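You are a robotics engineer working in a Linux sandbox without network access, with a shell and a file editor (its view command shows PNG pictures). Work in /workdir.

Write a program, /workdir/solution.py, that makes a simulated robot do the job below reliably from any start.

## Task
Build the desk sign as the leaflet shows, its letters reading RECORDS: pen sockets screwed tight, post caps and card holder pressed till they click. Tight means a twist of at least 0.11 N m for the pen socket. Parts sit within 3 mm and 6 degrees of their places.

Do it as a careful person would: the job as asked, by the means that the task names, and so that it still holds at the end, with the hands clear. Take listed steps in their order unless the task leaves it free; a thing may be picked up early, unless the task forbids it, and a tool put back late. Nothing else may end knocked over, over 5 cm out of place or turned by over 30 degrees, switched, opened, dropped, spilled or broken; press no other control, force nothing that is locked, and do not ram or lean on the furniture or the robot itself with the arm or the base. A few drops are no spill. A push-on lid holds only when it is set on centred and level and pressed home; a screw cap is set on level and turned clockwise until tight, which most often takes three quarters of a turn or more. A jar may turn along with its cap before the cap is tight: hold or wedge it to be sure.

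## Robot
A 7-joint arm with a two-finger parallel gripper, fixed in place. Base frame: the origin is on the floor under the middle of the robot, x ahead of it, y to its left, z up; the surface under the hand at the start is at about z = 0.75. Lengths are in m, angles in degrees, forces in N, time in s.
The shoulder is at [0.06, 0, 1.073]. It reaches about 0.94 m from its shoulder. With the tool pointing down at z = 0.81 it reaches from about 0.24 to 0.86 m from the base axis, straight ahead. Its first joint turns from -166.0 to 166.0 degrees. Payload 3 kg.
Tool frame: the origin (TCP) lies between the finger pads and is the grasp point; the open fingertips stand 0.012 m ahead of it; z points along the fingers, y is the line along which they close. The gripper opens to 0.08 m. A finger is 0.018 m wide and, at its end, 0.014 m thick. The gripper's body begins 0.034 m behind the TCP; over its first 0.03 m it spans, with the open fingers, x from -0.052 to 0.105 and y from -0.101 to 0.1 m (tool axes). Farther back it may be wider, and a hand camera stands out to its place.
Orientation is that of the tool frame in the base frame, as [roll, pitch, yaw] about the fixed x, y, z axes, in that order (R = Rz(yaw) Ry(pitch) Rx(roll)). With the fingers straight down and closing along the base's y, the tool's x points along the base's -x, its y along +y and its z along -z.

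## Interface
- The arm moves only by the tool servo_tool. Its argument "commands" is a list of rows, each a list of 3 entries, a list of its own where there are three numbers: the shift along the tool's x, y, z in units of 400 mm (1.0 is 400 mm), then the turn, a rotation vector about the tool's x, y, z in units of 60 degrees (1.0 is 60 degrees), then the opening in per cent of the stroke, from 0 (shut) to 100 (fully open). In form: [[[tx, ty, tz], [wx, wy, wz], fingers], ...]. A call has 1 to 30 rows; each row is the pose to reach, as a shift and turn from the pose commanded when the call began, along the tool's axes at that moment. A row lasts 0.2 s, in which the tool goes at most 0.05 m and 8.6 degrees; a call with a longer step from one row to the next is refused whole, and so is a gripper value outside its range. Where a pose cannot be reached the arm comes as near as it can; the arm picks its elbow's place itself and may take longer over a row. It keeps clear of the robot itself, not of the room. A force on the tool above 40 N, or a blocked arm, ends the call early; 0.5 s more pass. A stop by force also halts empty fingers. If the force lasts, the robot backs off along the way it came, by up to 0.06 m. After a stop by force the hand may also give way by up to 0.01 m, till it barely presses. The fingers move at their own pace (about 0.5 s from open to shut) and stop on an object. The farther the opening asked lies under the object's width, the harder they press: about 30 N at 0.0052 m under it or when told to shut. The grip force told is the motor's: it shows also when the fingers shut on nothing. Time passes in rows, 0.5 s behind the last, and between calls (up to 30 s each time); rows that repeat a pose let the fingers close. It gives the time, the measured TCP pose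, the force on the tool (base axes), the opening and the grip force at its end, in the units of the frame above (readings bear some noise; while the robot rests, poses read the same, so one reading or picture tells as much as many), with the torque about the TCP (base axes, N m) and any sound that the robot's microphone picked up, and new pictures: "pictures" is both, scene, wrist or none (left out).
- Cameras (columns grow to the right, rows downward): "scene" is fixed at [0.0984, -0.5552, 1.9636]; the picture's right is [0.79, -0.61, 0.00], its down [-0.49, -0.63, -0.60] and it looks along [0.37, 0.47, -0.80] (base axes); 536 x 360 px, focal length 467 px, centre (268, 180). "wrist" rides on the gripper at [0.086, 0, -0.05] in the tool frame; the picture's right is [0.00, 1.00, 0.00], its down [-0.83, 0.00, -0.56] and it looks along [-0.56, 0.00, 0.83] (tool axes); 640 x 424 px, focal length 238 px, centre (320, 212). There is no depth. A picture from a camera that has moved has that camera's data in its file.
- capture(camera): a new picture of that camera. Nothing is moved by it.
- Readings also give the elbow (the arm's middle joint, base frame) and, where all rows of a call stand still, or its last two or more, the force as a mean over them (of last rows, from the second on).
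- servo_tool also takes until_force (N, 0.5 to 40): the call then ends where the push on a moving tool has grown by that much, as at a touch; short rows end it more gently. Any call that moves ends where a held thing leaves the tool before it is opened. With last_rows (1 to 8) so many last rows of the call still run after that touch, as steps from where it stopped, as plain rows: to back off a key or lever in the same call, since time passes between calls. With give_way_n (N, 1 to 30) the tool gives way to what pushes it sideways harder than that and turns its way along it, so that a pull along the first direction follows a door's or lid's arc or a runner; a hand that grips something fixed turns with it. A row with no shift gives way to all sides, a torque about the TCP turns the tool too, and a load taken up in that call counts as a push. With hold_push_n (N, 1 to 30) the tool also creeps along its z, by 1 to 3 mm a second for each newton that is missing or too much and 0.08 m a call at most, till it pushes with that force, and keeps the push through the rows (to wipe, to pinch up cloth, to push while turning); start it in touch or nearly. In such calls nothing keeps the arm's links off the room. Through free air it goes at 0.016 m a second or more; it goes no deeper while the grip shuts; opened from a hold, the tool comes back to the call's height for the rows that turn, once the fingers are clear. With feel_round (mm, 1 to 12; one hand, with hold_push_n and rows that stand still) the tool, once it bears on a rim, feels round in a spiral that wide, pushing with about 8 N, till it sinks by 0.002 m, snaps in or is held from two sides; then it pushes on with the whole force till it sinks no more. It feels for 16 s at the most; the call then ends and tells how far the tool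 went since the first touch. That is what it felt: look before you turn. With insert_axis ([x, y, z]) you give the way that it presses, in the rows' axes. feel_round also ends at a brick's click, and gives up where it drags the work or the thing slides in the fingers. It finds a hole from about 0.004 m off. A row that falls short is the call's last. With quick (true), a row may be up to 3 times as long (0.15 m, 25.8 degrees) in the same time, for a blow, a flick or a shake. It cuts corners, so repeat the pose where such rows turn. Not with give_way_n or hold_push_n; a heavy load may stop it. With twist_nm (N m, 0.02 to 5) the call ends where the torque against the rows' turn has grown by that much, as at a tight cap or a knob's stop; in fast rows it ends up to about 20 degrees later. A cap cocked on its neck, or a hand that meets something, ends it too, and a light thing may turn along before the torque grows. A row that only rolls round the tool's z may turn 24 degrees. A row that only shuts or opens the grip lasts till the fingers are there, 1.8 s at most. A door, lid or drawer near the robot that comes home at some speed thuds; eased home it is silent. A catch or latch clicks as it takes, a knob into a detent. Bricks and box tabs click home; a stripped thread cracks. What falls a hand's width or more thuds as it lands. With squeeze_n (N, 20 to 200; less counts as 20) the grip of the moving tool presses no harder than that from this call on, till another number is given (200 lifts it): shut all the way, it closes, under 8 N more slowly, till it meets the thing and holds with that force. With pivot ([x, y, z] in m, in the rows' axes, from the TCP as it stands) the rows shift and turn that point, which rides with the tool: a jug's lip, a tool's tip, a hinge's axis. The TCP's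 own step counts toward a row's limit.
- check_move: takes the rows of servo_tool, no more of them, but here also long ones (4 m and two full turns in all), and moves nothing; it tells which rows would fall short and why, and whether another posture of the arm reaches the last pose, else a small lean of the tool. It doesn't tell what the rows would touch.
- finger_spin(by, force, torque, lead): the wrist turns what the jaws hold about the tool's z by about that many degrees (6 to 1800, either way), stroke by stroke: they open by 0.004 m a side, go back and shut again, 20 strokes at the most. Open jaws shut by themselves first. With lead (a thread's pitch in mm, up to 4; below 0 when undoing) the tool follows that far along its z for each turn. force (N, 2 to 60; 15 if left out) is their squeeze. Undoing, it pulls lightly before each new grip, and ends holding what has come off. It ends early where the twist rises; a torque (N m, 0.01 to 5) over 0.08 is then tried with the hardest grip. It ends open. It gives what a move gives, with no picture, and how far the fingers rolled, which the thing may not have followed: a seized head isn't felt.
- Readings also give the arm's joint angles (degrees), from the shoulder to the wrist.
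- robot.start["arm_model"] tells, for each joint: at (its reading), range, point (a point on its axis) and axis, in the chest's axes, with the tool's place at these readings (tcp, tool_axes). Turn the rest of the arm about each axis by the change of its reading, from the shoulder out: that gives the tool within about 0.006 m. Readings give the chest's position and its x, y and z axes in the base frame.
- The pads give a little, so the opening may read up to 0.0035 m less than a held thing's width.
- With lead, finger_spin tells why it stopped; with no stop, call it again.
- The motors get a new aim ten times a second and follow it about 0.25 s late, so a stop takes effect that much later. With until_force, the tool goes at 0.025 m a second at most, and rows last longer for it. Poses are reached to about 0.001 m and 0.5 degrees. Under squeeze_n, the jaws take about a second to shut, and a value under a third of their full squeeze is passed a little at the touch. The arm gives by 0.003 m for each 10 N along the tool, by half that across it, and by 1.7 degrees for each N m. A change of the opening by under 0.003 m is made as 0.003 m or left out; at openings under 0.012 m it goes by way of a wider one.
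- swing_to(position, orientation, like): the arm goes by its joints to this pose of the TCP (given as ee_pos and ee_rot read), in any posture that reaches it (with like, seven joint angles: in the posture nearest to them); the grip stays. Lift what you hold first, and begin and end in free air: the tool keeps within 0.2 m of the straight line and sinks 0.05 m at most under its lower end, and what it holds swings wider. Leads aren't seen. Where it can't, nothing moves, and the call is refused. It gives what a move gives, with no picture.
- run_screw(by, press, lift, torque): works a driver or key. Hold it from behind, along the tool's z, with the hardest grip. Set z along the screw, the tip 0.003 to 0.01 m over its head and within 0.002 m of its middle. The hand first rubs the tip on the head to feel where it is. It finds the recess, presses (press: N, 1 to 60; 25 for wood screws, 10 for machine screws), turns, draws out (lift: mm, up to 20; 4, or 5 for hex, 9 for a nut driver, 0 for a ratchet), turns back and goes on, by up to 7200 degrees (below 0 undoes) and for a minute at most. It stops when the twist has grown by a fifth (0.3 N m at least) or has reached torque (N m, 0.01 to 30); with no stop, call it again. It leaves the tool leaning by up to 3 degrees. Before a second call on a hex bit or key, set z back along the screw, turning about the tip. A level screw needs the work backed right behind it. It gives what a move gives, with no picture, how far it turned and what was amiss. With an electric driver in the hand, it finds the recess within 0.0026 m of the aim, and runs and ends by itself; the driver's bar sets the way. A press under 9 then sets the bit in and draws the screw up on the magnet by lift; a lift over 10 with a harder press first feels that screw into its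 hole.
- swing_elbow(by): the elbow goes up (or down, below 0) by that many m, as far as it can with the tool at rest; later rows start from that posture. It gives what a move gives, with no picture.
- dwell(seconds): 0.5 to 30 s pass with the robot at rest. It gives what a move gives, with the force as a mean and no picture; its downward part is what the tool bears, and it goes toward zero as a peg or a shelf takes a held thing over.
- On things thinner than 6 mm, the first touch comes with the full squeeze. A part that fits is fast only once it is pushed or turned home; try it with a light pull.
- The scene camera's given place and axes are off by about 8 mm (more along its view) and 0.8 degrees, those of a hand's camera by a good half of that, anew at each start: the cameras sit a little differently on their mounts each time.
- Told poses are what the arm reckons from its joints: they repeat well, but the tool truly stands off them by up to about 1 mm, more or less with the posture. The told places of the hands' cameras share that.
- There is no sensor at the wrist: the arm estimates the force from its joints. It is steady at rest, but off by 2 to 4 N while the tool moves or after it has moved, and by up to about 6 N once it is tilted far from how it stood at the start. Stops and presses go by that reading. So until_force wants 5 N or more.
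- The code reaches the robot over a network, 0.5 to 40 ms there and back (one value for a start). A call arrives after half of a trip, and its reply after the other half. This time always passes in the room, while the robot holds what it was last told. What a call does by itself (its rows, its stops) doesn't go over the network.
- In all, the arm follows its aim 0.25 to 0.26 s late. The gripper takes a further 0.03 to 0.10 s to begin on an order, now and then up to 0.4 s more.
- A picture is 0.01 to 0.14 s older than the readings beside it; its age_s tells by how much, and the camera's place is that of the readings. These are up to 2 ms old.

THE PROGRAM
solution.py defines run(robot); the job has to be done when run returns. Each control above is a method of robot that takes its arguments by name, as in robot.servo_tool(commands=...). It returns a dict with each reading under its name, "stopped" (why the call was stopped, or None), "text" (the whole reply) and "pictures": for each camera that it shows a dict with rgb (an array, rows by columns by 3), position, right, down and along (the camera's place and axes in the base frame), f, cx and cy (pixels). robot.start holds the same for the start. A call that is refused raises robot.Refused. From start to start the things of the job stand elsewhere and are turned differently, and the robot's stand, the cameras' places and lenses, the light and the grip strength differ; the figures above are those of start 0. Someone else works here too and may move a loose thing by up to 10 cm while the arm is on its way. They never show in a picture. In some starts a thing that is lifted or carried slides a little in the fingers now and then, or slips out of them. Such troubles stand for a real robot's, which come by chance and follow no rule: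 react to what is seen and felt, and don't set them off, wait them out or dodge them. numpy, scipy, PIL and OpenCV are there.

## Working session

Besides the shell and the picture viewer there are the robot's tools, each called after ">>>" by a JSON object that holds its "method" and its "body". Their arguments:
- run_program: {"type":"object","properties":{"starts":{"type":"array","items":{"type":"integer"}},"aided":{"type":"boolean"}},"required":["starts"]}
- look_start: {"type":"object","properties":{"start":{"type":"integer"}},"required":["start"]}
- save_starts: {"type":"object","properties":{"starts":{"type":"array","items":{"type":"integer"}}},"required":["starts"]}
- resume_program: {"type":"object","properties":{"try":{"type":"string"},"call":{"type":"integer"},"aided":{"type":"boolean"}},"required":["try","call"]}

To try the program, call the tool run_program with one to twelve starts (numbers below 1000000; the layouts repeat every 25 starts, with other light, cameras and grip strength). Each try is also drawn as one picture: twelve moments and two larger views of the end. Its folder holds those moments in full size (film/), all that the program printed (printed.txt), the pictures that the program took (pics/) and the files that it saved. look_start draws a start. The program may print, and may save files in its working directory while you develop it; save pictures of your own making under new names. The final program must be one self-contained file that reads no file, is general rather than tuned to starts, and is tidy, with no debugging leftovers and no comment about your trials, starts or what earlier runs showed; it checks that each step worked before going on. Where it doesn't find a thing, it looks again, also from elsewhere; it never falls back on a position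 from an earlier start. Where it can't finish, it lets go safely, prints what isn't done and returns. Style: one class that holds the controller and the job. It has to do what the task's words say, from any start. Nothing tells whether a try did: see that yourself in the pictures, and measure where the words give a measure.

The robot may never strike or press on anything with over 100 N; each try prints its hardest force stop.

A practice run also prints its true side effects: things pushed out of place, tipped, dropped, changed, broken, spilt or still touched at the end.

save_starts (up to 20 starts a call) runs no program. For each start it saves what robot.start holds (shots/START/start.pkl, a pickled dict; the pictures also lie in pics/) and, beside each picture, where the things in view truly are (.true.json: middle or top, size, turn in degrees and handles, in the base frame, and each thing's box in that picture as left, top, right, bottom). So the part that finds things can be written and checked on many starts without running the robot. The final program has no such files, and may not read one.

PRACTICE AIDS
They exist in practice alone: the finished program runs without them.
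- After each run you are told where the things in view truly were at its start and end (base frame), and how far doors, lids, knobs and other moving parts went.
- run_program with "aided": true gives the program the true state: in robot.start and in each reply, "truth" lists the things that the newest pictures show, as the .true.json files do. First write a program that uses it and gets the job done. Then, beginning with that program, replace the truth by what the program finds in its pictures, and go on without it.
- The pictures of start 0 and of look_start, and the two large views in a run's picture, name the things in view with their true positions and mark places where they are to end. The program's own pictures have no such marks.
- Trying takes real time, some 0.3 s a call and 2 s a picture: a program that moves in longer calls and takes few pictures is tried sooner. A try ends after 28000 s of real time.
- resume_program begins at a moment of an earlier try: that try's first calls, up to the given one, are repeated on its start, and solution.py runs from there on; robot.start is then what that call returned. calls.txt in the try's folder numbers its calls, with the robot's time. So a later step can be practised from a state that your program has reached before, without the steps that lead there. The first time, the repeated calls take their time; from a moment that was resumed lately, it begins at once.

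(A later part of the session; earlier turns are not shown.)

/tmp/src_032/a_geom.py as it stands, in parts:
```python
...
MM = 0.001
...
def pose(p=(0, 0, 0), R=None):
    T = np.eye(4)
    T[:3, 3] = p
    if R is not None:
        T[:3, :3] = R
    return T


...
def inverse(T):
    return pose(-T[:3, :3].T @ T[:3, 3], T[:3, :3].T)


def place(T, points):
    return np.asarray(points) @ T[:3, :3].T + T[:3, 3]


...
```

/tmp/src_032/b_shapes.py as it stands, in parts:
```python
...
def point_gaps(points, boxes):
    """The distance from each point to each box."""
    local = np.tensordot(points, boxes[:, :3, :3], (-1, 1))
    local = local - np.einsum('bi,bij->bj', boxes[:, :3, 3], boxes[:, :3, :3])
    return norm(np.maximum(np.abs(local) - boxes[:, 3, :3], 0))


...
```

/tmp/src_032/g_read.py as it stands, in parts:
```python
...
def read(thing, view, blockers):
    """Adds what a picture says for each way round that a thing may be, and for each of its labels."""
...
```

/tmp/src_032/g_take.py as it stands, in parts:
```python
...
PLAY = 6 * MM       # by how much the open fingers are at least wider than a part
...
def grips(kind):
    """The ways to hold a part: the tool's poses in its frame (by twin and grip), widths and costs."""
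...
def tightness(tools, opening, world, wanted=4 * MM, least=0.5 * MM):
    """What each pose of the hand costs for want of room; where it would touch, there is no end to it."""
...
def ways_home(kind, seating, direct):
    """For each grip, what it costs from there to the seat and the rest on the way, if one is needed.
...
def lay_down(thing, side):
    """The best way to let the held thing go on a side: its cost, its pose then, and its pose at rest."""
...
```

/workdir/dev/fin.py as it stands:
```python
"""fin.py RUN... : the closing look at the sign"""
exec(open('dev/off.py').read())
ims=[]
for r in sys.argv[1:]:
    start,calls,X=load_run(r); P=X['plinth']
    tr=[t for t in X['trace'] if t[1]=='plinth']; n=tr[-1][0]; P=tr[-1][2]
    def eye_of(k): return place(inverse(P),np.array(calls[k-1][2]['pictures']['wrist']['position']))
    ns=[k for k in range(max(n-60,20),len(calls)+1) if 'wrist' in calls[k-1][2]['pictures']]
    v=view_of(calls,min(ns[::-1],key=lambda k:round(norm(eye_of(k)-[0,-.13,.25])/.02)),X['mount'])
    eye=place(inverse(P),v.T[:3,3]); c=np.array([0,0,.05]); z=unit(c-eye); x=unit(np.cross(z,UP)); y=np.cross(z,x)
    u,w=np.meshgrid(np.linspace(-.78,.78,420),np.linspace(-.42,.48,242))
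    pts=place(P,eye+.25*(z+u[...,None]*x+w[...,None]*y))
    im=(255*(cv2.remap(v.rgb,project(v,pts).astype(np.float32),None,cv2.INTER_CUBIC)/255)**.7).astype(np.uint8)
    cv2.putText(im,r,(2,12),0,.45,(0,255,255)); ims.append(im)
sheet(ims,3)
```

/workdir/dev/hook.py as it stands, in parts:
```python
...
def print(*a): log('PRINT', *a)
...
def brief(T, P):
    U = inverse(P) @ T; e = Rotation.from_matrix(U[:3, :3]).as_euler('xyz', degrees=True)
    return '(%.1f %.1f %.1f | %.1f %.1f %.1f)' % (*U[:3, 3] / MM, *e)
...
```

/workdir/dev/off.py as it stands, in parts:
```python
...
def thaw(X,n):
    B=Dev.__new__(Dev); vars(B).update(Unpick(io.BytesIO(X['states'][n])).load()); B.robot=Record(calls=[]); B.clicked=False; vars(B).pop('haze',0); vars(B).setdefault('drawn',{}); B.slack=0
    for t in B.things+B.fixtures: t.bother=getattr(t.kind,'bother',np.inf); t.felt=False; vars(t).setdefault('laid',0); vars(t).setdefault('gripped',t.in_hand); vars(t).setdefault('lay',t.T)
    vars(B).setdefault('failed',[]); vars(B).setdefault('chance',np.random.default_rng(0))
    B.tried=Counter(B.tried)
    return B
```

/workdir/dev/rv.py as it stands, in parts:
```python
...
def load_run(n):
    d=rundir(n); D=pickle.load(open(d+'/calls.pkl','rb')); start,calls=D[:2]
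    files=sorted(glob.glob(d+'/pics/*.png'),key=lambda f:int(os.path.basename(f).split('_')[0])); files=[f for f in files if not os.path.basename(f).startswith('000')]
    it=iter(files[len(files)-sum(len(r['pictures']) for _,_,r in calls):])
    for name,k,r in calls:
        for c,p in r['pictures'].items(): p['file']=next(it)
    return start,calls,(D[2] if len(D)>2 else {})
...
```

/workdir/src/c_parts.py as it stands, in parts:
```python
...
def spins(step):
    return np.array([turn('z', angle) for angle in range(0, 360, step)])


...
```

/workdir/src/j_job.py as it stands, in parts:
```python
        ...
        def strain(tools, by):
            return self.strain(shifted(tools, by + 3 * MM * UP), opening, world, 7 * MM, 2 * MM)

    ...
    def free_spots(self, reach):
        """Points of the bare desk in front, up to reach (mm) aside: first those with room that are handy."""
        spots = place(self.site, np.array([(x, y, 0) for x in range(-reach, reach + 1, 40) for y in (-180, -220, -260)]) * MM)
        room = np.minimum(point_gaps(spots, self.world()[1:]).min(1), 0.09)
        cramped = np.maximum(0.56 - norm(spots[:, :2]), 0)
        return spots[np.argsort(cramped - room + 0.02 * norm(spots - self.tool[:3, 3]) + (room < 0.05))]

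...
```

```bash
cd /workdir; cat src/g_take.py; cat dev/off.py
```

```text
# ---------------------------------------------------------------- grips

PLAY = 6 * MM       # by how much the open fingers are at least wider than a part
REGRIP = 3.0        # what it costs to put a part down and take it anew
SLIDE = 5.0         # what it costs to slide a part or a tray to where there is more room
ASKEW = 6.0         # what a grip costs more that isn't square to the part
PAD = np.array([(x, 0, z) for x in (-7.2, -3.6, 0, 3.6, 7.2) for z in (-6, -2, 2, 6, 10)]) * MM


def grips(kind):
    """The ways to hold a part: the tool's poses in its frame (by twin and grip), widths and costs."""
    if 'grips' not in kind.cache:
        found = []
        for face in kind.faces:
            halves = (inverse(face.frame) @ kind.twins @ face.frame)[:, 1, 1]
            flips = (0,) if halves.min() < -0.99 else (0, 180)
            for height, back, angle, flip in itertools.product(face.heights, (0, 4, 8, 12), range(0, 360, 15), flips):
                T = at(z=height) @ turn('y', angle) @ turn('z', flip) @ at(z=-back)
                x, _, z = place(T, PAD).T / MM
                touching = (np.abs(x) < face.breadth / 2) & (z > face.low) & (z < face.high)
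                share, T = touching.mean() / min(face.breadth / 14, 1), face.frame @ T
                if share > 0.35:
                    lever = norm(T[:3, 3] - kind.centre) / 0.05
                    cost = face.cost + 3 * max(1 - share, 0) ** 2 + lever ** 2 + back / 100
                    found.append((T, face.width, cost, PAD[touching].mean(0)))
        T, width, cost, touch = map(np.array, zip(*found))
        free = clearance(moved_boxes(T, HAND_BODY), kind.boxes, 5 * MM) >= 5 * MM
        kind.cache['grips'] = Record(T=kind.twins[:, None] @ T[free], width=width[free], cost=cost[free], touch=touch[free])
    return kind.cache['grips']


def tilt_of(tools):
    return np.degrees(np.arccos(np.clip(-tools[..., 2, 2], -1, 1)))


def slant_cost(tools, most_tilt=65, most_lean=0.05):
    """What it costs that the fingers don't point down and don't close level."""
    tilt, lean = tilt_of(tools), np.abs(tools[..., 2, 1])
    return np.where((tilt < most_tilt) & (lean < lean.min() + most_lean), (tilt / 45) ** 2 + 10 * lean ** 2, np.inf)


def way_out(tools):
    """The direction, as near to up as may be, in which the open fingers slide off a part."""
    return unit(UP - tools[..., 2:3, 1] * tools[..., :3, 1])


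def tightness(tools, opening, world, wanted=4 * MM, least=0.5 * MM):
    """What each pose of the hand costs for want of room; where it would touch, there is no end to it."""
    cost, roomy = np.full(len(tools), np.inf), wanted + 11 * MM
    fingers = clearance(moved_boxes(tools, finger_boxes(opening)), world, wanted)
    free = np.flatnonzero(fingers > least)
    body = clearance(moved_boxes(tools[free], HAND_BODY), world, roomy)
    leaning = np.abs(tools[free, 2, 1]) > 0.05
    for back in (0.015, 0.03, 0.05):
        higher = tools[free[leaning]]
        higher[:, :3, 3] += back * way_out(higher)
        body[leaning] = np.minimum(body[leaning], clearance(moved_boxes(higher, HAND_BODY), world, roomy))
    cost[free] = np.where(body > least + MM, 4 * (1 - fingers[free] / wanted) ** 2 + 4 * (1 - body / roomy) ** 2, np.inf)
    return cost


def steady_sides(kind):
    """The sides on which a part rests safely, with what each grip costs to take it from there and to put it there.

    To be put there it may also be let go at a lean, from which it drops flat.
    """
    if 'sides' not in kind.cache:
        kind.cache['sides'] = []
        for side in SIDES:
            size = np.ptp(corners(moved_boxes(side, kind.boxes)), axis=0)
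            if min(size[:2]) > 0.13 * size[2]:
                leans = [('x', 0)] + [(axis, angle) for axis, foot in zip('yx', size) for angle in (15, -15, 30, -30)
                                      if abs(angle) < 0.55 * heading([size[2], foot])]
                poses = np.array([set_down(kind, turn(*lean) @ side, np.zeros(3)) for lean in leans])
                risks = np.array([abs(angle) / 8 for _, angle in leans])
                tools = poses[:, None, None] @ grips(kind).T
                cost = slant_cost(tools) + risks[:, None, None]
                cost[np.isfinite(cost)] += tightness(tools[np.isfinite(cost)], WIDE / 2, SURROUNDINGS[:1])
                kind.cache['sides'].append(Record(T=poses[0], poses=poses, risks=risks, take=cost[0], put=cost.min((0, 1))))
    return kind.cache['sides']


def ways_home(kind, seating, direct):
    """For each grip, what it costs from there to the seat and the rest on the way, if one is needed.

    A rest is a side to lay the part on, with the next grip and the cost from there. All are given, too.
    """
    options = grips(kind)
    to_go, then = seating + options.cost, np.full(len(seating), None)
    for last in (False, False, False, True):
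        again = [side.take + to_go for side in steady_sides(kind)]
        stops = [Record(side=side, grip=options.T.reshape(-1, 4, 4)[cost.argmin()], cost=REGRIP + cost.min())
                 for side, cost in zip(steady_sides(kind), again)]
        if last and not direct:
            to_go = np.full(len(seating), np.inf)
        for stop in stops:
            total = options.cost + stop.side.put + stop.cost
            then[total < to_go] = stop
            to_go = np.minimum(to_go, total)
    return to_go, then, stops


def lay_down(thing, side):
    """The best way to let the held thing go on a side: its cost, its pose then, and its pose at rest."""
    poses = side.poses[:, None] @ thing.kind.twins
    tools = (poses @ inverse(thing.in_hand)).reshape(-1, 4, 4)
    cost = (tilt_of(tools) / 45) ** 2 + 30 * tools[:, 2, 1] ** 2 + np.repeat(side.risks, poses.shape[1])
    cost += np.minimum(tightness(tools, WIDE / 2, SURROUNDINGS[:1], least=-2 * MM), 50)
    lean, twin = np.unravel_index(cost.argmin(), poses.shape[:2])
    return cost.min(), poses[lean, twin], poses[0, twin]


def rough_grips(thing, count=25000):
    """Grips that are askew to a loose thing, which turns into them or is caught by its corners.

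    Gives the hand's poses, the openings and the costs.
    """
    options, chance = grips(thing.kind), np.random.default_rng(0)
    tools = thing.T @ options.T
    cost = slant_cost(tools, 65, 0.4) + options.cost
    odds = np.exp(-cost.ravel() / 3)
    twin, grip = np.unravel_index(chance.choice(odds.size, count, p=odds / odds.sum()), cost.shape)
    tools = tools[twin, grip]
    pivot = tools[:, :3, 3] + np.einsum('nij,nj->ni', tools[:, :3, :3], options.touch[grip])
    lever = norm((pivot - middle(thing))[:, :2])
    skew, tilt, lean, sink = chance.uniform(-1, 1, (4, count, 1))
    skew = np.radians(skew * (50 - 0.5 * lever[:, None] / MM))
    R = (Rotation.from_rotvec(skew * UP) * Rotation.from_rotvec(0.13 * tilt * tools[:, :3, 1] + 0.1 * lean * tools[:, :3, 0]))
    tools[:, :3, 3] = pivot + R.apply(tools[:, :3, 3] - pivot + 2 * MM * sink * tools[:, :3, 2])
    tools[:, :3, :3] = R.as_matrix() @ tools[:, :3, :3]
    skew, foot = np.abs(skew[:, 0]), (22 + 25 * np.sin(np.radians(tilt_of(tools)))) * MM
    whole = 2 * np.abs(np.einsum('nkj,nj->nk', corners(boxes_of(thing)) - tools[:, None, :3, 3], tools[:, :3, 1])).max(1)
    opening = np.minimum(whole, (options.width[grip] + foot * np.sin(skew)) / np.cos(skew)) + PLAY
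    some = opening < WIDE
    return tools[some], opening[some], (cost[twin, grip] + (skew / 0.5) ** 2 * (1 + lever / (8 * MM)))[some]


def bearing_on(points, tilts):
    """Poses of the hand in which the lowest edge of the fingertips lies on one of the points."""
    tools = np.array([hand((0, 0, 0), yaw, tilt) @ at(-9 * np.sign(tilt), 0, -FINGERTIP / MM)
                      for yaw in range(0, 360, 15) for tilt in tilts])
    return np.vstack([shifted(tools, point) for point in points])


def sliding_holds(thing):
    """Poses of the hand to slide a part by: each lot with its costs, its directions and whether it rakes.

    The fingertips bear on the part's top or, across the axis of one that would roll, rake it from behind.
    """
    boxes, axis = boxes_of(thing), thing.T[:3, 2]
    height = np.ptp(corners(boxes)[:, 2])
    lies, tilts = abs(axis[2]) < 0.5, range(-55, 56, 5) if height < 40 * MM else [0]
    spine = middle(thing) + np.outer(np.arange(-16, 17, 8) * MM if lies else [0], axis * [1, 1, 0])
    poses = bearing_on(spine + height / 2 * UP, tilts)
    if not (thing.kind.round and lies):
        ways = (thing.T @ SIDES[np.abs(thing.T[2, :3] @ SIDES[:, :3, 2].T).argmax()] @ spins(30))[:, :3, 0]
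        yield poses, 0, unit(ways * [1, 1, 0]), False
        return
    yield poses, 3 * (poses[:, :3, 1] @ axis) ** 8, unit(np.outer([1, -1], axis * [1, 1, 0])), False
    for way in unit(np.cross([axis, -axis], UP)):
        poses = bearing_on(np.vstack([spine + high * height * UP - back * MM * way
                                      for high in (0, 0.22) for back in np.arange(-1, 17, 3) + height / 2 / MM]), tilts)
        poses = poses[np.abs(poses[:, :3, 1] @ axis) > 0.8]
        gaps = clearance(moved_boxes(poses, finger_boxes(0)), boxes, 4 * MM)
        poses = poses[(gaps > 1.5 * MM) & (gaps < 4 * MM)]
        yield poses, 8 * (poses[:, :3, 1] @ way) ** 2, [way], True


def squared_up(thing):
    """A thing's pose; if it is round and lies, rolled so that two of its faces to grip stand upright."""
    if not thing.kind.round or abs(thing.T[2, 2]) > 0.97:
        return thing.T
    return thing.T @ turn('z', wrap(24 * heading(thing.T[2, :2])) / 24)


# ---------------------------------------------------------------- the leaflet's steps

def make_seat(kind, T, depth, how='insert', hosts=(), label=' ', most_tilt=32):
    """A part's pose on the plinth, how deep it goes in (mm), and the seats of the parts that take it."""
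    return Record(kind=kind, T=T, depth=depth * MM, how=how, hosts=hosts, label=label, most_tilt=most_tilt)


SOCKET_SEATS = [make_seat(SOCKET, at(*stud, PLINTH_TOP), 9, 'screw', most_tilt=1) for stud in STUDS]
POST_SEATS = [make_seat(POST, at(*hole, 8, yaw), 16) for hole, yaw in zip(POST_HOLES, (0, 180))]
CARD_SEAT = make_seat(HOLDER, at(*HOLDER_SEAT, 16), 8, 'press')
SEATS = [
    *SOCKET_SEATS, *POST_SEATS, make_seat(PLATE, at(0, 58, 24), 72, hosts=POST_SEATS),
    *(make_seat(CAP, at(*hole, 88), 8, 'press', [post]) for hole, post in zip(POST_HOLES, POST_SEATS)),
    CARD_SEAT, make_seat(INKPOT, at(*INKPOT_SEAT, 16), 8), make_seat(POT, at(*POT_SEAT, 16), 8),
    make_seat(PACK, at(*HOLDER_SEAT, 28), 22, hosts=[CARD_SEAT]),
    *(make_seat(LETTER, at(*slot, 14), 10, label=letter) for slot, letter in zip(SLOTS, WORD)),
    *(make_seat(pen, at(*stud, 38), 34, hosts=[socket], most_tilt=95)
      for pen, stud, socket in zip((RED_PEN, BLUE_PEN), STUDS, SOCKET_SEATS))]
"""exec this for offline work on a run: thaw(run, call) gives the builder's state."""
_n=__name__; __name__='x'
exec(open('dev/rv.py').read())
for _f in ['\n'.join(open(f).read() for f in sorted(glob.glob('src/[h-z]_*.py'))), open('dev/hook.py').read()]: exec(_f)
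del print; __name__=_n
def thaw(X,n):
    B=Dev.__new__(Dev); vars(B).update(Unpick(io.BytesIO(X['states'][n])).load()); B.robot=Record(calls=[]); B.clicked=False; vars(B).pop('haze',0); vars(B).setdefault('drawn',{}); B.slack=0
    for t in B.things+B.fixtures: t.bother=getattr(t.kind,'bother',np.inf); t.felt=False; vars(t).setdefault('laid',0); vars(t).setdefault('gripped',t.in_hand); vars(t).setdefault('lay',t.T)
    vars(B).setdefault('failed',[]); vars(B).setdefault('chance',np.random.default_rng(0))
    B.tried=Counter(B.tried)
    return B
```

```bash
cd /workdir; OMP_NUM_THREADS=1 python dev/fin.py $(ls runs | grep ^032) 2>&1 | tail -20; for r in runs/032*; do echo $r $(grep -c PRINT $r/log.txt); grep -h "LEAN" $r/log.txt | cut -c1-160; done
```

```text
runs/032_start112 2
   LEAN #660 red pen [2.7 0.1]
   LEAN #682 red pen [ 3.1 -1.3]
   LEAN #704 red pen [3.5 0.4]
   LEAN #724 red pen [-0.9  0.3]
   LEAN #749 blue pen [-0.3  0.5]
runs/032_start75 35
runs/032_start77 4
   LEAN #632 red pen [-1.6  1. ]
   LEAN #654 blue pen [0.3 0.1]
runs/032_start78 4
   LEAN #693 red pen [ 4.1 -1.6]
   LEAN #716 red pen [0.2 0.3]
   LEAN #739 blue pen [ 1.5 -1.3]
runs/032_start79 2
   LEAN #601 red pen [-5.3 -0. ]
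   LEAN #624 red pen [ 2.9 -0.2]
   LEAN #645 red pen [1.5 1. ]
   LEAN #668 blue pen [ 0.1 -0.4]
runs/032_start80 1
   LEAN #627 red pen [ 0.1 -0.8]
   LEAN #651 blue pen [ 2.  -1.4]
runs/032_start81 1
   LEAN #593 red pen [3.4 0.2]
   LEAN #616 red pen [0.3 0.8]
   LEAN #639 blue pen [1.5 1.6]
runs/032_start83 1
   LEAN #596 red pen [ 0.6 -0.3]
   LEAN #618 blue pen [0.  0.1]
runs/032_start84 5
   LEAN #687 red pen [-1.7 -1.6]
   LEAN #713 blue pen [-1.8 -0.7]
runs/032_start86 1
   LEAN #551 red pen [ 2.4 -1.6]
   LEAN #574 red pen [1.7 1. ]
   LEAN #596 blue pen [ 0.2 -0.1]
runs/032_start88 1
   LEAN #614 red pen [4.3 0.4]
   LEAN #637 red pen [ 0.7 -0.1]
   LEAN #663 blue pen [-0.6  1.4]
runs/032_start90 6
   LEAN #787 red pen [ 0.1 -0.4]
   LEAN #811 blue pen [ 0.2 -0.1]
```

View /workdir/v/a.png

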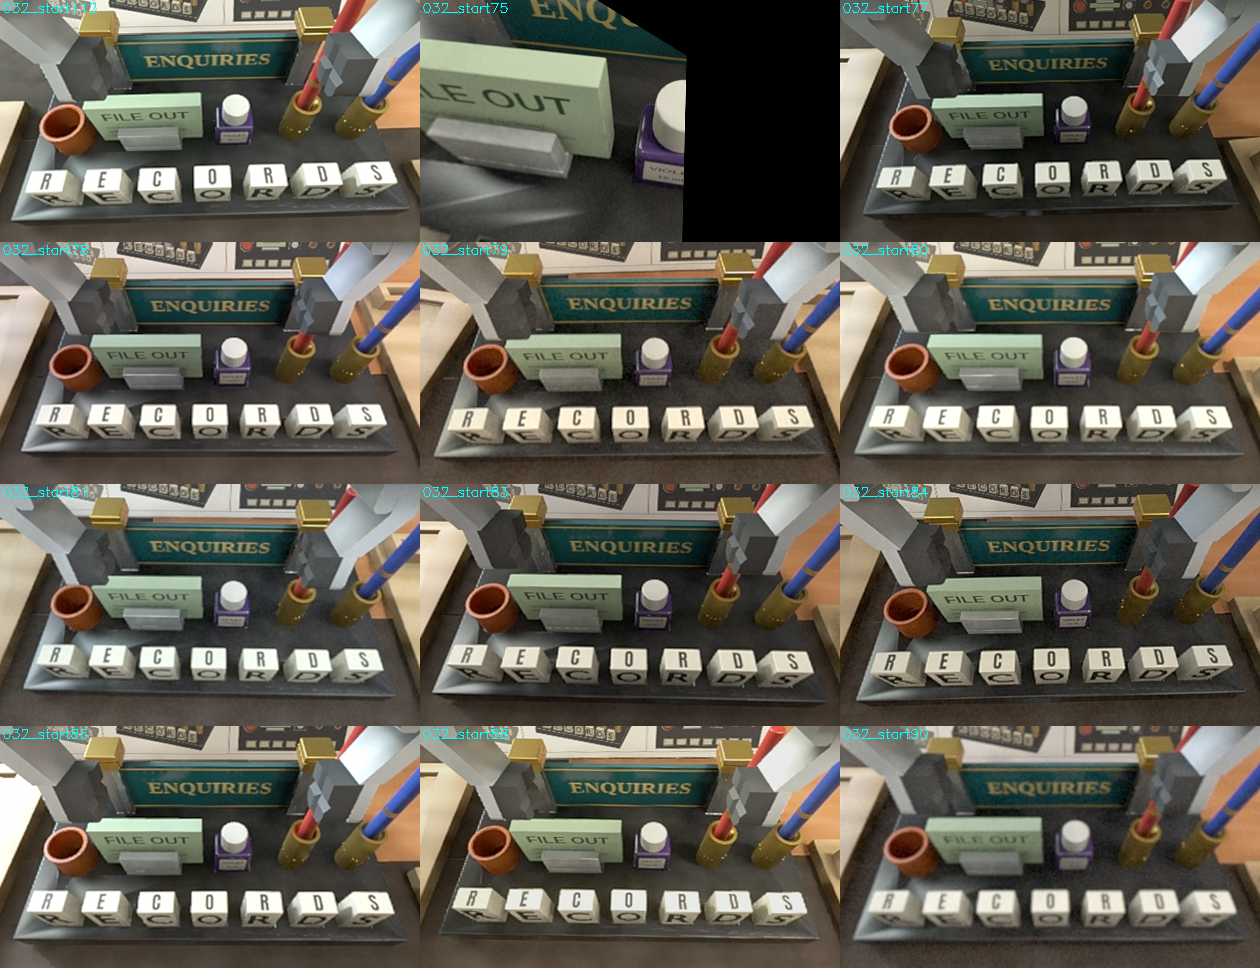

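```bash
cd /workdir; cat src/h_motion.py; cat dev/hook.py | head -120
```

```text
# ---------------------------------------------------------------- the controller and the job

TOUR = [((0, -170), (0, -230)), ((-230, -130), (-200, -230)), ((-380, -90), (-400, -200)), ((-380, 80), (-410, 0)),
        ((-380, 170), (-390, 180)), ((-280, 170), (-280, 170)), ((-260, 50), (-230, -10)), ((260, 50), (230, -10)),
        ((280, 190), (270, 180)), ((380, 190), (380, 190)), ((380, 60), (410, 0)), ((380, -90), (400, -190)),
        ((230, -110), (200, -200))]     # seen from the plinth (mm): where the camera looks, and from where
SAG = 25 * MM       # how far a carried part may have slid down in the fingers unnoticed


class Trouble(Exception):
    """A step did not go as it should."""


class SignBuilder:
    def __init__(self, robot):
        self.robot = robot
        self.arm = arm_model(robot.start)
        self.opening = WIDE                 # what the fingers were last told
        self.mount = np.eye(4)              # the camera's true pose, from its told one
        self.site = None                    # where the plinth stood at first
        self.plinth, self.trays = None, []
        self.drawn = {}                     # the trays that were drawn forward, with where they stood
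        self.fixtures = []                  # plinth, trays and leaflet
        self.things = []                    # the parts, as far as they are found
        self.held = None
        self.seated = {}                    # by seat, the parts that are home
        self.tried = Counter()              # by seat, how often a part was brought to it
        self.fastened = set()               # the seats where a part was screwed tight or clicked
        self.lost = []                      # the parts that weren't where they seemed to be
        self.failed = []                    # the poses of the hand in which it failed to take a part
        self.last = None                    # the part that was handled last
        self.slack = 0.0                    # how much of the margin round things is given up in a tight place
        self.clicked = False
        self.chance = np.random.default_rng(0)
        self.gains = np.ones(3)             # what makes the camera's colours true
        self.note(robot.start)

    # ------------------------------------------------------------ moving

    def note(self, reply):
        self.reply, self.gap = reply, reply['finger_gap']
        self.joints = np.array(reply['joint angles'])
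        self.clicked |= any(sound in str(reply.get('heard')) for sound in ('click', 'snap'))
        self.tool = pose(reply['ee_pos'], Rotation.from_euler('xyz', reply['ee_rot'], degrees=True).as_matrix())
        if self.held:
            self.held.T = self.tool @ self.held.in_hand

    def send(self, poses, **options):
        """One call that takes the hand through the poses; gives why it stopped early, if so."""
        steps = inverse(self.tool) @ np.array(poses)
        turns = Rotation.from_matrix(steps[:, :3, :3]).as_rotvec(degrees=True)
        rows = [[(step[:3, 3] / 0.4).tolist(), (angle / 60).tolist(), float(100 * self.opening / WIDE)]
                for step, angle in zip(steps, turns)]
        self.note(self.robot.servo_tool(commands=rows, **options))
        if self.held and self.gap < max(self.held.width - 4.5 * MM, 1 * MM):
            thing, self.held = self.held, None
            self.forget(thing)
            raise Trouble(f'the {thing.kind.name} slipped out')
        return self.reply['stopped']

    def settle(self, goal, within, tries=2):
        """Takes up what the hand is off its goal."""
        for _ in range(tries):
            if not same_pose(goal, self.tool, within / MM, within / MM / 2):
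                self.send([*waypoints(self.tool, goal), goal])

    def follow_path(self, path):
        for k in range(0, len(path), 22):
            some = path[k:k + 22]
            if self.send([*some, some[-1]]):
                raise Trouble(f"the arm was {self.reply['stopped']}")
            if norm((some[-1] - self.tool)[:3, 3]) > 15 * MM:
                raise Trouble('the arm fell short')

    def creep(self, goal, force=7, stride=1.5 * MM, **options):
        """Goes slowly to the goal; tells whether it met something on the way."""
        path = waypoints(self.tool, goal, stride=stride, swing=1.0)
        return any(self.send(path[k:k + 30], until_force=force, **options) for k in range(0, len(path), 30))

    def ease_off(self):
        """Takes back the push with which the hand bears down."""
        if self.reply['ft_force'][2] > 4:
            self.send([shifted(self.tool, 0.45 * MM * self.reply['ft_force'][2] * UP)] * 2)

    def rise(self, by, stride=0.02):
        self.ease_off()
        self.follow_path(waypoints(self.tool, shifted(self.tool, by * UP), stride=stride))

    def blockers(self, *left_out):
        """The boxes of everything that stands on the desk or is in the hand."""
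        things = [thing for thing in self.fixtures + self.things if thing not in left_out]
        return np.vstack([moved_boxes(self.site, SURROUNDINGS[1:]), boxes_of(*things)])

    def world(self, *left_out):
        """The boxes that the hand has to keep clear of: also under the caps, and where a lost part was."""
        eaves = [moved_boxes(thing.T, block(25, 25, -64, 0)) for thing in self.seated.values() if thing.kind is CAP]
        ghosts = [thing for kind in filter(self.missing, PARTS)
                  for thing in [thing for thing in self.lost if thing.kind is kind][-self.missing(kind):]]
        boxes = np.vstack([self.blockers(self.held, *left_out), boxes_of(*ghosts), *eaves])
        boxes[:, 3, :3] = np.maximum(boxes[:, 3, :3] - self.slack, 2.5 * MM)
        return np.vstack([moved_boxes(self.site, SURROUNDINGS[:1]), boxes])

    def haze(self, less=0):
        """The layer over the desk in which parts that aren't found may stand."""
        height = max([70] + [kind.size[2] / MM + 30 for kind in filter(self.missing, PARTS)])
        return block(3000, 3000, 0, height - less, self.site)

    def load_boxes(self):
        return moved_boxes(self.held.in_hand, self.held.kind.boxes) if self.held else NO_BOXES

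    def movers(self):
        """The boxes of the hand and of what it holds, in the tool's frame."""
        return np.vstack([HAND_BODY, finger_boxes(max(self.gap, self.opening)), self.load_boxes()])

    def crossings(self, goal):
        """The stops on the ways across to a goal: level ones from low to high, then ones that draw a stretched arm in."""
        ends = (self.tool, goal)
        for height in max(goal[2, 3], self.tool[2, 3]) + np.array([0, 1, 2, 3, 4, 5, 6, 8, 10, 13, 16, 20]) * 0.015:
            a, b = (shifted(T, (height - T[2, 3]) * UP) for T in ends)
            yield [a, b]
            yield [a, *(hand(T[:3, 3], yaw_and_lean(T)[0]) for T in (a, b)), b]
        for lifts, height in itertools.product(itertools.product((0.09, 0.04, 0), repeat=2), (0.2, 0.3)):
            a, b = (shifted(T, lift * UP) for T, lift in zip(ends, lifts))
            drawn_in = [T[:2, 3] * min(0.7 / norm(T[:2, 3]), 1) for T in ends]
            yield [a, *(hand([*p, DESK + height], yaw_and_lean(T)[0]) for p, T in zip(drawn_in, ends)), b]

    def route(self, goal):
        """The first way up and across that is clear and within the joints' range; it ends over the goal."""
        world, movers, haze, sagged = self.world(), self.movers(), NO_BOXES, NO_BOXES
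        if norm((goal - self.tool)[:2, 3]) > 0.12:
            haze, sagged = self.haze(), moved_boxes(pose(-SAG * self.tool[2, :3]), self.load_boxes())
        for stops, long_way in itertools.product(self.crossings(goal), (False, True)):
            legs = [(p, q, 2 * k == len(stops)) for k, (p, q) in enumerate(zip([self.tool, *stops], stops))]
            if all(clearance(moved_boxes(waypoints(p, q, long_way and main, 0.015), np.vstack([movers, sagged]) if main else movers),
                             np.vstack([world, haze]) if main else world, 8 * MM).min() >= 8 * MM for p, q, main in legs[1:]):
                path = [T for p, q, main in legs if not np.allclose(p, q, atol=1e-4) for T in waypoints(p, q, long_way and main)]
                trail, miss = follow(self.arm, [self.joints], np.array([*path, *waypoints(stops[-1], goal)])[:, None])
                room = joint_room(self.arm, np.vstack([self.joints, trail[:, 0]]))
                if miss < 0.003 and room.min() >= min(0, room[0] - 0.5) and arm_clearance(self.arm, trail[:, 0], world).min() > 0:
                    return path
        return None

    def raise_elbow(self):
        """Brings the elbow back up where it has drifted aside."""
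        upright = postures(self.arm, [self.tool])[0]
        sunk = forward(self.arm, upright)[2][0, 3, 2] - forward(self.arm, self.joints[None])[2][0, 3, 2]
        if sunk > 0.015:
            self.note(self.robot.swing_elbow(by=float(sunk)))

    def regroup(self):
        """Takes the hand to the front of the desk, and the arm into its usual posture if it has turned over."""
        if abs(self.joints[2]) > 90:
            shoulder = self.arm.points[0]
            high = hand(shoulder + 0.53 * unit((self.tool[:3, 3] - shoulder) * [1, 1, 0]), yaw_and_lean(self.tool)[0])
            self.follow_path(self.route(high) or [])
            if norm((high - self.tool)[:2, 3]) < 15 * MM:
                self.note(self.robot.swing_to(position=self.reply['ee_pos'], orientation=self.reply['ee_rot'],
                                              like=postures(self.arm, [self.tool])[0][0].tolist()))
        self.follow_path(self.route(self.site @ hand((0, -0.2, 0.25), 90)) or [])
        self.raise_elbow()

    def travel(self, goal, within=2 * MM):
        path = self.route(goal)
        if path is None:
            self.regroup()
            path = self.route(goal)
        if path is None:
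            raise Trouble('the arm has no clear way there')
        if norm((goal - self.tool)[:2, 3]) > 0.05 or norm(turn_between(self.tool, goal)) > 20:
            self.follow_path(path)
            self.raise_elbow()
            path = []
        over = path[-1] if path else self.tool
        self.follow_path(path + list(waypoints(over, goal)) * bool(norm((goal - over)[:3, 3]) > 1 * MM))
        self.settle(goal, within)

    def strains(self, tools, opening, world, others, *room):
        """What each pose of the hand costs: in the world and for the joints, then by each of the others."""
        costs = np.zeros((1 + len(others), len(tools)))
        costs[0], opening = tightness(tools, opening, world, *room), np.broadcast_to(opening, len(tools))
        free = np.flatnonzero(np.isfinite(costs[0]))
        if len(free):
            rough = (tools[free, :3] * [20, 20, 20, 100]).round().reshape(len(free), -1)
            _, some, like = np.unique(rough + 0.0, axis=0, return_index=True, return_inverse=True)
            q, spare = postures(self.arm, tools[free[some]])
            above = follow(self.arm, q, [shifted(tools[free[some]], 0.05 * k * UP) for k in (1, 2)])[0][-1]
            spare = np.minimum(spare, joint_room(self.arm, above))
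            costs[0, free] += np.where(spare > 4, 2 * np.maximum(1 - spare / 20, 0) ** 2, np.inf)[like.ravel()]
            for cost, boxes in zip(costs, [world, *others]):
                cost[free] += np.where(arm_clearance(self.arm, q, boxes) > 8 * MM, 0, np.inf)[like.ravel()]
            for cost, boxes in zip(costs[1:], others):
                cost[free] += tightness(tools[free], opening[free], boxes, *room)
        return costs

    def strain(self, tools, opening, world, *room):
        return self.strains(tools, opening, world, [], *room)[0]

    # ------------------------------------------------------------ looking

    def snap(self):
        view = make_view(self.robot.capture(camera='wrist')['pictures']['wrist'], self.tool, self.gap)
        view.T, view.gains = view.told @ self.mount, self.gains
        return view

    def look_at(self, point, eye, yaw=None, tilt=-15):
        """A picture of the point from the eye, or from as near to it as the hand gets."""
        inward = unit((self.arm.points[0] - eye) * [1, 1, 0])
        moves = np.array([back * inward + up * UP for back in (0, 0.03, 0.06, 0.1, 0.15)
                          for up in (0, 0.025, 0.05, 0.08, 0.12)])
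        now = yaw_and_lean(self.tool)[0] if yaw is None else yaw
        angles = np.array(list(itertools.product(range(-180, 180, 15), range(-30, 31, 15))))
        tools = np.tile([hand((0, 0, 0), now + a, b) for a, b in angles], (len(moves), 1, 1, 1))
        tools[..., :3, 3] = eye + moves[:, None] - (tools @ CAMERA)[..., :3, 3]
        sight = unit(np.einsum('mi,maij->maj', point - eye - moves, (tools @ CAMERA)[..., :3, :3]))
        cost = (norm(moves)[:, None] / 0.03 + (norm(sight - unit(np.array([0, -0.15, 1]))) / 0.4) ** 4
                + np.abs(angles[:, 0]) / (120 if yaw is None else 30) + np.abs(angles[:, 1] - tilt) / 30)
        world = self.world()
        cost += 5 * np.array([hidden(eye + move, point[None], world, -2 * MM) for move in moves])
        order = np.argsort(cost.ravel())[:1500]
        tools, cost = tools.reshape(-1, 4, 4)[order], cost.ravel()[order]
        world = np.vstack([world, self.haze(40)])
        best = (np.inf, None)
        for k in range(0, len(cost), 50):
            if cost[k] < best[0]:
                total = cost[k:k + 50] + self.strain(tools[k:k + 50], WIDE, world, 20 * MM, 10 * MM)
                best = min(best, (total.min(), k + total.argmin()), key=lambda pair: pair[0])
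        if best[1] is None:
            raise Trouble('the hand cannot get a look there')
        if not self.held:
            self.opening = WIDE
        self.travel(tools[best[1]], 6 * MM)
        return self.snap()

    def look_near(self, frame, point, eye, **how):
        """As look_at, with the places in mm in some frame."""
        return self.look_at(place(frame, np.array(point) * MM), place(frame, np.array(eye) * MM), **how)
import pickle, time, traceback, functools
LOG, EXTRA, STATE, EXPERIMENT, OFFSET = [], {'trace': [], 'states': {}}, None, None, 0
import io, base64
SHARED = {n: v for n, v in globals().items() if isinstance(v, Record) and n.isupper()}
SHARED.update({'SEAT%d' % k: v for k, v in enumerate(globals().get('SEATS', []))})
class Pick(pickle.Pickler):
    def persistent_id(s, o):
        if isinstance(o, Record): return next((n for n, v in SHARED.items() if v is o), None)
    def reducer_override(s, o):
        return NotImplemented
class Unpick(pickle.Unpickler):
    def persistent_load(s, n): return SHARED[n]
    def find_class(s, m, n): return Record if n == 'Record' else super().find_class(m, n)
import sys, types
sys.modules.setdefault('rec', types.ModuleType('rec')).Record = Record; Record.__module__ = 'rec'
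def freeze(B):
    f = io.BytesIO(); Pick(f).dump({k: v for k, v in vars(B).items() if k not in ('robot', 'reply')}); return f.getvalue()
import builtins
def log(*a): LOG.append(' '.join(map(str, a)))
def print(*a): log('PRINT', *a)
class Spy:
    def __init__(s, robot):
        s.robot, s.start, s.Refused, s.calls, s.pics = robot, robot.start, robot.Refused, [('skip', {}, {'pictures': {}})] * OFFSET, 0
    def __getattr__(s, name):
        def call(**k):
            r = getattr(s.robot, name)(**k)
            slim = {a: b for a, b in r.items() if a != 'pictures'}
            slim['pictures'] = {c: {a: b for a, b in p.items() if a != 'rgb'} for c, p in (r.get('pictures') or {}).items()}
            s.calls.append((name, k, slim))
            o = ' '.join('%s=%s' % (a[:9], b) for a, b in k.items() if a not in ('commands', 'camera', 'insert_axis', 'squeeze_n'))
            extra = {a: b for a, b in r.items() if a not in ('time_s', 'ee_pos', 'ee_rot', 'ft_force', 'torque', 'finger_gap', 'finger_force', 'joint angles', 'elbow', 'chest position', 'chest axes', 'text', 'pictures', 'stopped', 'truth') and not a.startswith(('joints allow', 'stopped in', 'mean force', 'stops so'))}
            if name not in ('capture', 'swing_elbow') and (o or extra or r.get('stopped')):
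                log('     #%d' % len(s.calls), name[:6], o, 'z %.1f' % (r['ee_pos'][2] * 1000 - 750), 'F', r['ft_force'], 'gap %.1f' % (r['finger_gap'] * 1000), (r.get('stopped') or '').replace('stopped in ', '').replace('the force on the tool changed by as much as was asked', 'touch').split(';')[0], extra or '')
            return r
        return call
def brief(T, P):
    U = inverse(P) @ T; e = Rotation.from_matrix(U[:3, :3]).as_euler('xyz', degrees=True)
    return '(%.1f %.1f %.1f | %.1f %.1f %.1f)' % (*U[:3, 3] / MM, *e)
def delta(A, B, c=np.zeros(3), axes=np.eye(3)):
    return '[%.1f %.1f %.1f | %.1f %.1f %.1f]' % (*(place(B, c) - place(A, c)) @ axes / MM, *turn_between(A, B) @ axes)
class Dev(SignBuilder):
    def keep(s): EXTRA['states'][len(s.robot.calls)] = freeze(s)
    def work_on(s, seat):
        s.keep(); log('STEP', s.n(), SEATS.index(seat), seat.kind.name, seat.label); return super().work_on(seat)
    def misfit(s, thing, seat):
        m = super().misfit(thing, seat)
        if m < 3: log('   misfit %.2f' % m)
        return m
    def see_lean(s, pen, seat):
        super().see_lean(pen, seat); s.tr(pen.kind.name, pen.T); log('   LEAN', s.n(), pen.kind.name, np.round(pen.T[:3, 2] @ s.site[:3, :2] * 57.3, 1))
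    def forget(s, thing): log('  FORGET', s.n(), thing.kind.name, brief(thing.T, s.site)); super().forget(thing)
    def adopt(s, *a):
        k = len(s.things); super().adopt(*a)
        if EXTRA.get('surveyed') or STATE:
            for t in s.things[k:]: log('  FOUND', s.n(), t.kind.name, '%.2f' % t.score, brief(t.T, s.site))
    def bring_over(s, *a): s.keep(); log('  OVER', s.n()); r = s.goal = super().bring_over(*a); s.keep(); return r
    def n(s): return '#%d' % len(s.robot.calls)
    def tr(s, name, T): EXTRA['trace'].append((len(s.robot.calls), name, T)); EXTRA.update(mount=s.mount, gains=s.gains, plinth=s.site)
    def survey(s):
        super().survey(); EXTRA['surveyed'] = 1; log('SURVEY', s.n(), 'plinth', np.round(s.site[:3, 3], 4), round(heading(s.site[:3, 0]), 2), ' '.join(f'{t.kind.name[-6:]}:{t.score:.2f}' for t in s.things), 'missing', [k.name for k in PARTS if s.missing(k)])
    def refit(s, thing, view, *a):
        T = thing.T
        try: return super().refit(thing, view, *a)
        finally: s.tr(thing.kind.name, thing.T); log('   refit', s.n(), thing.kind.name, '%.2f' % thing.score, brief(thing.T, s.site), delta(T, thing.T, thing.kind.centre, s.site[:3, :3]), np.round(np.sort(np.max(thing.evidence, 1))[::-1][:2], 1) if len(thing.evidence) > 1 else '')
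    def check_hold(s, view):
        T = s.held.T; super().check_hold(view); s.tr(s.held.kind.name, s.held.T); log('   hold', s.n(), '%.2f' % s.held.score, delta(T, s.held.T, s.held.kind.centre, s.tool[:3, :3]))
    def seat_seen(s, seat, view):
        T = super().seat_seen(seat, view); log('   seat', delta(s.plinth.T @ seat.T, T, axes=s.site[:3, :3])); return T
    def take(s, thing, grip, label=None):
        log('  TAKE', s.n(), thing.kind.name, label, brief(thing.T, s.site), 'tool', brief(thing.T @ grip.T, s.site), 'open %.0f cost %.1f' % (grip.opening / MM, grip.cost), 'rough' if grip.rough else 'aside' if grip.then else 'home', 'cpu %.0f' % time.process_time())
        super().take(thing, grip, label)
    def slide(s, m):
        log('  SLIDE', s.n(), 'tray' if m.things[0] in s.trays else m.things[0].kind.name, brief(m.things[0].T, s.site), 'by', np.round(m.by @ s.site[:3, :3] / MM), 'tool', brief(m.tool, s.site), 'cost %.1f' % m.cost); super().slide(m)
    def insert(s, seat, *a):
        r = super().insert(seat, *a); log('   inserted', s.n(), delta(s.goal, s.held.T, axes=s.site[:3, :3])); return r
    def follow_up(s, top, views, *a):
        T = top.T; m = super().follow_up(top, views, *a); s.tr('plinth', s.plinth.T); log('   follow', s.n(), 'plinth' if top is s.plinth else 'tray', '%.2f' % m, delta(T, top.T, axes=s.site[:3, :3])); return m
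    def seek(s, kind):
        m = s.missing(kind); super().seek(kind)
        if m: log('  SEEK', s.n(), kind.name, m, '->', s.missing(kind))
def run(robot):
    spy = Spy(robot)
    try:
        if STATE:
            B = Dev.__new__(Dev); vars(B).update(Unpick(io.BytesIO(base64.b64decode(STATE))).load()); B.robot = spy
            vars(B).pop('haze', 0); vars(B).setdefault('drawn', {})
            B.reply = robot.start
            (EXPERIMENT or Dev.build)(B)
        else: (EXPERIMENT or Dev.run)(Dev(spy))
    except BaseException as e:
        log(traceback.format_exc()[-1500:]); log('CRASH', repr(e))
    finally:
        log('calls', len(spy.calls), 'cpu %.0f' % time.process_time())
        builtins.print('; '.join([l[:100].replace('PRINT ', '') for l, m in zip(LOG, [0] + LOG) if l.startswith(('PRINT', 'Traceb', 'calls', 'CRASH'))][-6:]))
        open('log.txt', 'w').write('\n'.join(LOG) + '\n')
        if type(robot).__name__ != 'Replay': pickle.dump((robot.start, spy.calls, EXTRA), open('calls.pkl', 'wb'))
```

```bash
cd /workdir; cat > dev/t50.py <<'EOF'
exec(open('dev/off.py').read())
import sys
start,calls,X=load_run(sys.argv[1])
B=thaw(X,int(sys.argv[2]))
thing=B.held
print('held',thing.kind.name,brief(thing.T,B.site),'in hand',brief(thing.in_hand,np.eye(4)),'tool',brief(B.tool,B.site))
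for t in B.things:
    if t not in B.seated.values(): print('  ',t.kind.name,brief(t.T,B.site))
for t in B.trays: print('tray',brief(t.T,B.site))
spots=B.free_spots(400)
print(np.round(place(inverse(B.site),spots[:24])/MM))
print(np.round(np.minimum(point_gaps(spots[:24], B.world()[1:]).min(1), 0.09)/MM))
stops = ways_home(thing.kind, np.zeros(len(grips(thing.kind).cost)), False)[2]
world,opening=B.world(),B.gap+PLAY
for rest in stops:
    c,side,flat=lay_down(thing,rest.side)
    print('rest',np.round(rest.side.T[2,:3]),'%.1f'%c,brief(side@inverse(thing.in_hand),np.eye(4)))
    for rank, spot in enumerate(spots[:24:6]):
        stands = pose(spot) @ spins(15)
        tools = stands @ side @ inverse(thing.in_hand)
        print('    ',tightness(tools,opening,world,4*MM,-2*MM).min(), B.strain(tools, opening, world, 4 * MM, -2 * MM).min())
EOF
OMP_NUM_THREADS=1 python dev/t50.py 032_start75 679; grep -n "cannot be put\|no letter" -B12 -A6 runs/032_start84/log.txt | cut -c1-200
```

```text
held letter (-247.0 -184.0 46.5 | -90.0 -0.2 144.3) in hand (-20.9 0.0 8.1 | 90.2 -0.0 90.0) tool (-259.2 -201.0 54.5 | 179.8 0.2 -125.7)
   letter (-385.0 -172.2 8.0 | -0.0 0.0 -0.0)
   letter (-355.6 -237.4 8.0 | -0.0 0.0 -0.6)
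   letter (-415.5 -237.3 8.0 | -0.0 0.0 -0.3)
   letter (-121.0 -179.5 -0.0 | 0.0 -0.0 164.6)
   blue pen (365.5 -22.4 17.7 | -5.8 -0.6 0.0)
   red pen (425.4 -23.2 17.8 | -6.5 -0.3 0.0)
   letter (-247.0 -184.0 46.5 | -90.0 -0.2 144.3)
tray (-325.2 -152.6 -0.0 | -0.0 0.0 -0.2)
tray (324.9 -105.7 -0.0 | 0.0 -0.0 -0.0)
[[   0. -180.    0.]
 [  40. -180.    0.]
 [  80. -180.    0.]
 [ -40. -180.    0.]
 [ 120. -180.    0.]
 [   0. -220.    0.]
 [  40. -220.    0.]
 [  80. -220.    0.]
 [ -40. -220.    0.]
 [ 120. -220.    0.]
 [-120. -260.    0.]
 [ -40. -260.    0.]
 [ -80. -260.    0.]
 [  -0. -260.    0.]
 [  40. -260.    0.]
 [  80. -260.    0.]
 [ 120. -260.    0.]
 [-280. -180.    0.]
 [-320. -220.    0.]
 [-320. -180.    0.]
 [-360. -220.    0.]
 [-360. -180.    0.]
 [-360. -260.    0.]
 [-400. -220.    0.]]
[90. 90. 90. 67. 75. 90. 90. 90. 76. 75. 70. 90. 76. 90. 90. 90. 82.  0.
  0.  0.  0.  0.  0.  0.]
rest [0. 0. 1.] 54.0 (-0.0 -8.0 20.9 | -180.0 -89.8 90.0)
     inf inf
     inf inf
     inf inf
     inf inf
rest [0. 1. 0.] 64.8 (-0.0 -3.1 10.4 | -0.0 -30.2 -90.0)
     inf inf
     inf inf
     inf inf
     inf inf
rest [ 0. -1.  0.] 0.0 (-0.0 -1.1 16.0 | 180.0 0.2 90.0)
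     0.021105533527393663 inf
     0.021105533527387598 inf
     0.021105533527397725 inf
     inf inf
rest [-1.  0.  0.] 80.2 (-0.9 -8.0 21.7 | -90.1 -30.0 0.2)
     inf inf
     inf inf
     inf inf
     inf inf
rest [1. 0. 0.] 80.2 (0.9 -8.0 21.7 | 90.1 -30.0 179.8)
     inf inf
     inf inf
     inf inf
     inf inf
rest [ 0.  0. -1.] 54.0 (-0.0 8.0 23.1 | 0.0 89.8 -90.0)
     inf inf
     inf inf
     inf inf
     inf inf
285-   follow #470 plinth 0.54 [-0.1 0.3 -0.0 | 0.0 -0.0 -0.0]
286-   seat [-0.1 0.1 -0.0 | 0.0 -0.0 0.0]
287-     #473 servo_ until_for=7 z 59.9 F [1.6, 0.6, 0.0] gap 15.0 row 13: touch 
288-   inserted #473 [0.6 0.1 0.1 | 0.2 0.1 -0.0]
289-   follow #476 plinth 0.55 [0.1 0.0 -0.0 | 0.0 -0.0 0.1]
290-   refit #476 letter 1.00 (2.2 -60.6 14.0 | 0.0 -0.0 -0.5) [0.2 0.4 0.0 | -0.0 0.0 -0.3] [11.6 10.6]
291-   misfit 0.16
292-STEP #476 15 letter R
293-   refit #479 letter 0.90 (-249.3 157.0 8.0 | 90.0 0.0 165.7) [0.0 -0.6 -0.0 | -0.0 0.0 0.1] [ 0.  -0.5]
294-   refit #482 letter 0.98 (-249.1 157.6 8.0 | 90.0 0.0 165.4) [0.3 0.5 0.0 | -0.0 0.0 -0.3] [ 0.  -0.5]
295-   refit #484 letter 0.65 (-249.0 158.2 8.0 | 90.0 0.0 164.8) [0.3 0.5 0.0 | 0.0 0.0 -0.6] [ 0.  -0.5]
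296-  FORGET #484 letter (-249.0 158.2 8.0 | 90.0 0.0 164.8)
297:PRINT no letter reads R
298-STEP #486 15 letter R
299-   follow #493 plinth 0.64 [-0.3 1.4 -0.0 | -0.0 -0.0 0.2]
300-   follow #493 tray 0.61 [0.2 0.3 -0.0 | 0.0 0.0 -0.1]
301-   follow #493 tray 0.00 [0.0 0.0 0.0 | 0.0 0.0 0.0]
302-  FOUND #493 letter 0.81 (-248.8 157.7 8.0 | 90.0 -0.0 165.8)
303-  SEEK #493 letter 1 -> 0
304-   refit #496 letter 1.00 (-249.4 157.9 8.0 | 90.0 -0.0 165.4) [-0.4 0.2 -0.0 | -0.0 0.0 -0.5] [ 0.  -0.1]
305-   refit #500 letter 0.85 (-249.3 157.0 8.0 | 90.0 -0.0 165.2) [0.2 -1.0 -0.0 | -0.0 0.0 -0.2] [ 0.  -0.5]
306-   refit #504 letter 0.65 (-248.9 157.7 8.0 | 90.0 -0.0 169.2) [-1.1 1.1 0.0 | -0.0 -0.0 4.0] [ 0.  -0.5]
307-  SLIDE #504 letter (-248.9 157.7 8.0 | 90.0 -0.0 169.2) by [-38. -13.  -0.] tool (-247.8 168.0 30.4 | -180.0 20.0 -90.0) cost 19.3
308-   refit #508 letter 0.80 (-248.6 156.5 8.0 | 90.0 -0.0 170.0) [0.0 -1.2 -0.0 | -0.0 0.0 0.8] [ 0.  -0.9]
309-     #510 servo_ until_for=5 z 30.5 F [0.3, 0.6, 0.8] gap 0.0 row 20: touch 
310-     #511 servo_ hold_push=7 z 30.1 F [-0.6, 1.4, 7.7] gap 0.0  
311-     #512 servo_ hold_push=7 z 30.1 F [1.8, -1.7, 7.6] gap 0.0  
312-   refit #515 letter 0.95 (-286.5 143.0 8.0 | 90.0 -0.0 170.5) [-0.4 -0.3 -0.0 | -0.0 0.0 0.5] [ 0.  -0.9]
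313:PRINT no letter reads R
314-STEP #517 15 letter R
315-   refit #520 letter 1.00 (-286.8 144.3 8.0 | 90.0 -0.0 169.8) [0.0 1.2 0.0 | -0.0 0.0 -0.7] [ 0.  -0.9]
316-   refit #523 letter 0.98 (-287.1 143.2 8.0 | 90.0 -0.0 169.9) [-0.3 -1.2 -0.0 | -0.0 0.0 0.2] [ 0.  -0.9]
317-   refit #526 letter 0.75 (-286.6 144.6 8.0 | 90.0 -0.0 169.4) [0.7 1.4 0.0 | 0.0 0.0 -0.6] [ 0.3 -0.9]
318-  FORGET #526 letter (-286.6 144.6 8.0 | 90.0 -0.0 169.4)
319:PRINT no letter reads R
320-STEP #528 15 letter R
321-   follow #536 plinth 0.64 [0.6 -0.6 -0.0 | -0.0 -0.0 -0.1]
322-   follow #536 tray 0.65 [0.2 -0.0 -0.0 | 0.0 0.0 0.0]
323-   follow #536 tray 0.00 [0.0 0.0 0.0 | 0.0 0.0 0.0]
324-  FOUND #536 letter 0.85 (-286.6 144.1 8.0 | 90.0 -0.0 169.9)
325-  SEEK #536 letter 1 -> 0
326-   refit #539 letter 1.00 (-287.0 144.0 8.0 | 90.0 -0.0 169.8) [-0.4 -0.1 -0.0 | -0.0 0.0 -0.0] [ 0.  -0.1]
327-   refit #543 letter 0.97 (-286.9 143.1 8.0 | 90.0 -0.0 169.7) [0.1 -0.9 -0.0 | -0.0 0.0 -0.1] [ 0.  -0.1]
328-   refit #547 letter 0.77 (-286.7 144.4 8.0 | 90.0 -0.0 169.5) [0.4 1.3 0.0 | 0.0 0.0 -0.2] [ 0.3 -0.1]
329-  TAKE #547 letter None (-286.7 144.4 8.0 | 90.0 -0.0 169.5) tool (-284.1 158.2 16.0 | 180.0 0.0 -100.5) open 32 cost 12.2 aside cpu 70
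330-   refit #550 letter 0.97 (-287.0 143.0 8.0 | 90.0 -0.0 169.9) [-0.5 -1.3 -0.0 | -0.0 0.0 0.5] [ 0.3 -0.4]
331-     #552 servo_ until_for=9 z 15.6 F [1.8, 1.0, 0.8] gap 39.9  
332-   refit #553 letter 0.90 (-287.3 142.3 8.0 | 90.0 -0.0 170.1) [-0.3 -0.7 -0.0 | -0.0 0.0 0.2] [ 0.3 -0.4]
333:PRINT the letter cannot be put down so
334-     #559 servo_ until_for=9 z 29.8 F [1.4, 1.7, -2.9] gap 25.2  
335-   hold #560 0.71 [-0.0 -0.0 -0.1 | -0.1 1.4 0.1]
336-     #561 servo_ until_for=9 z 21.2 F [0.6, 1.1, -1.9] gap 25.2  
337-     #562 servo_ until_for=6 z 16.1 F [1.3, 0.7, -0.1] gap 25.2 row 12: touch 
338-   refit #565 letter 0.88 (-402.7 -241.5 8.0 | 90.0 -0.0 165.9) [3.2 -0.2 -0.0 | -0.0 0.0 0.9] [ 0.3 -1.2]
339-STEP #565 15 letter R
```

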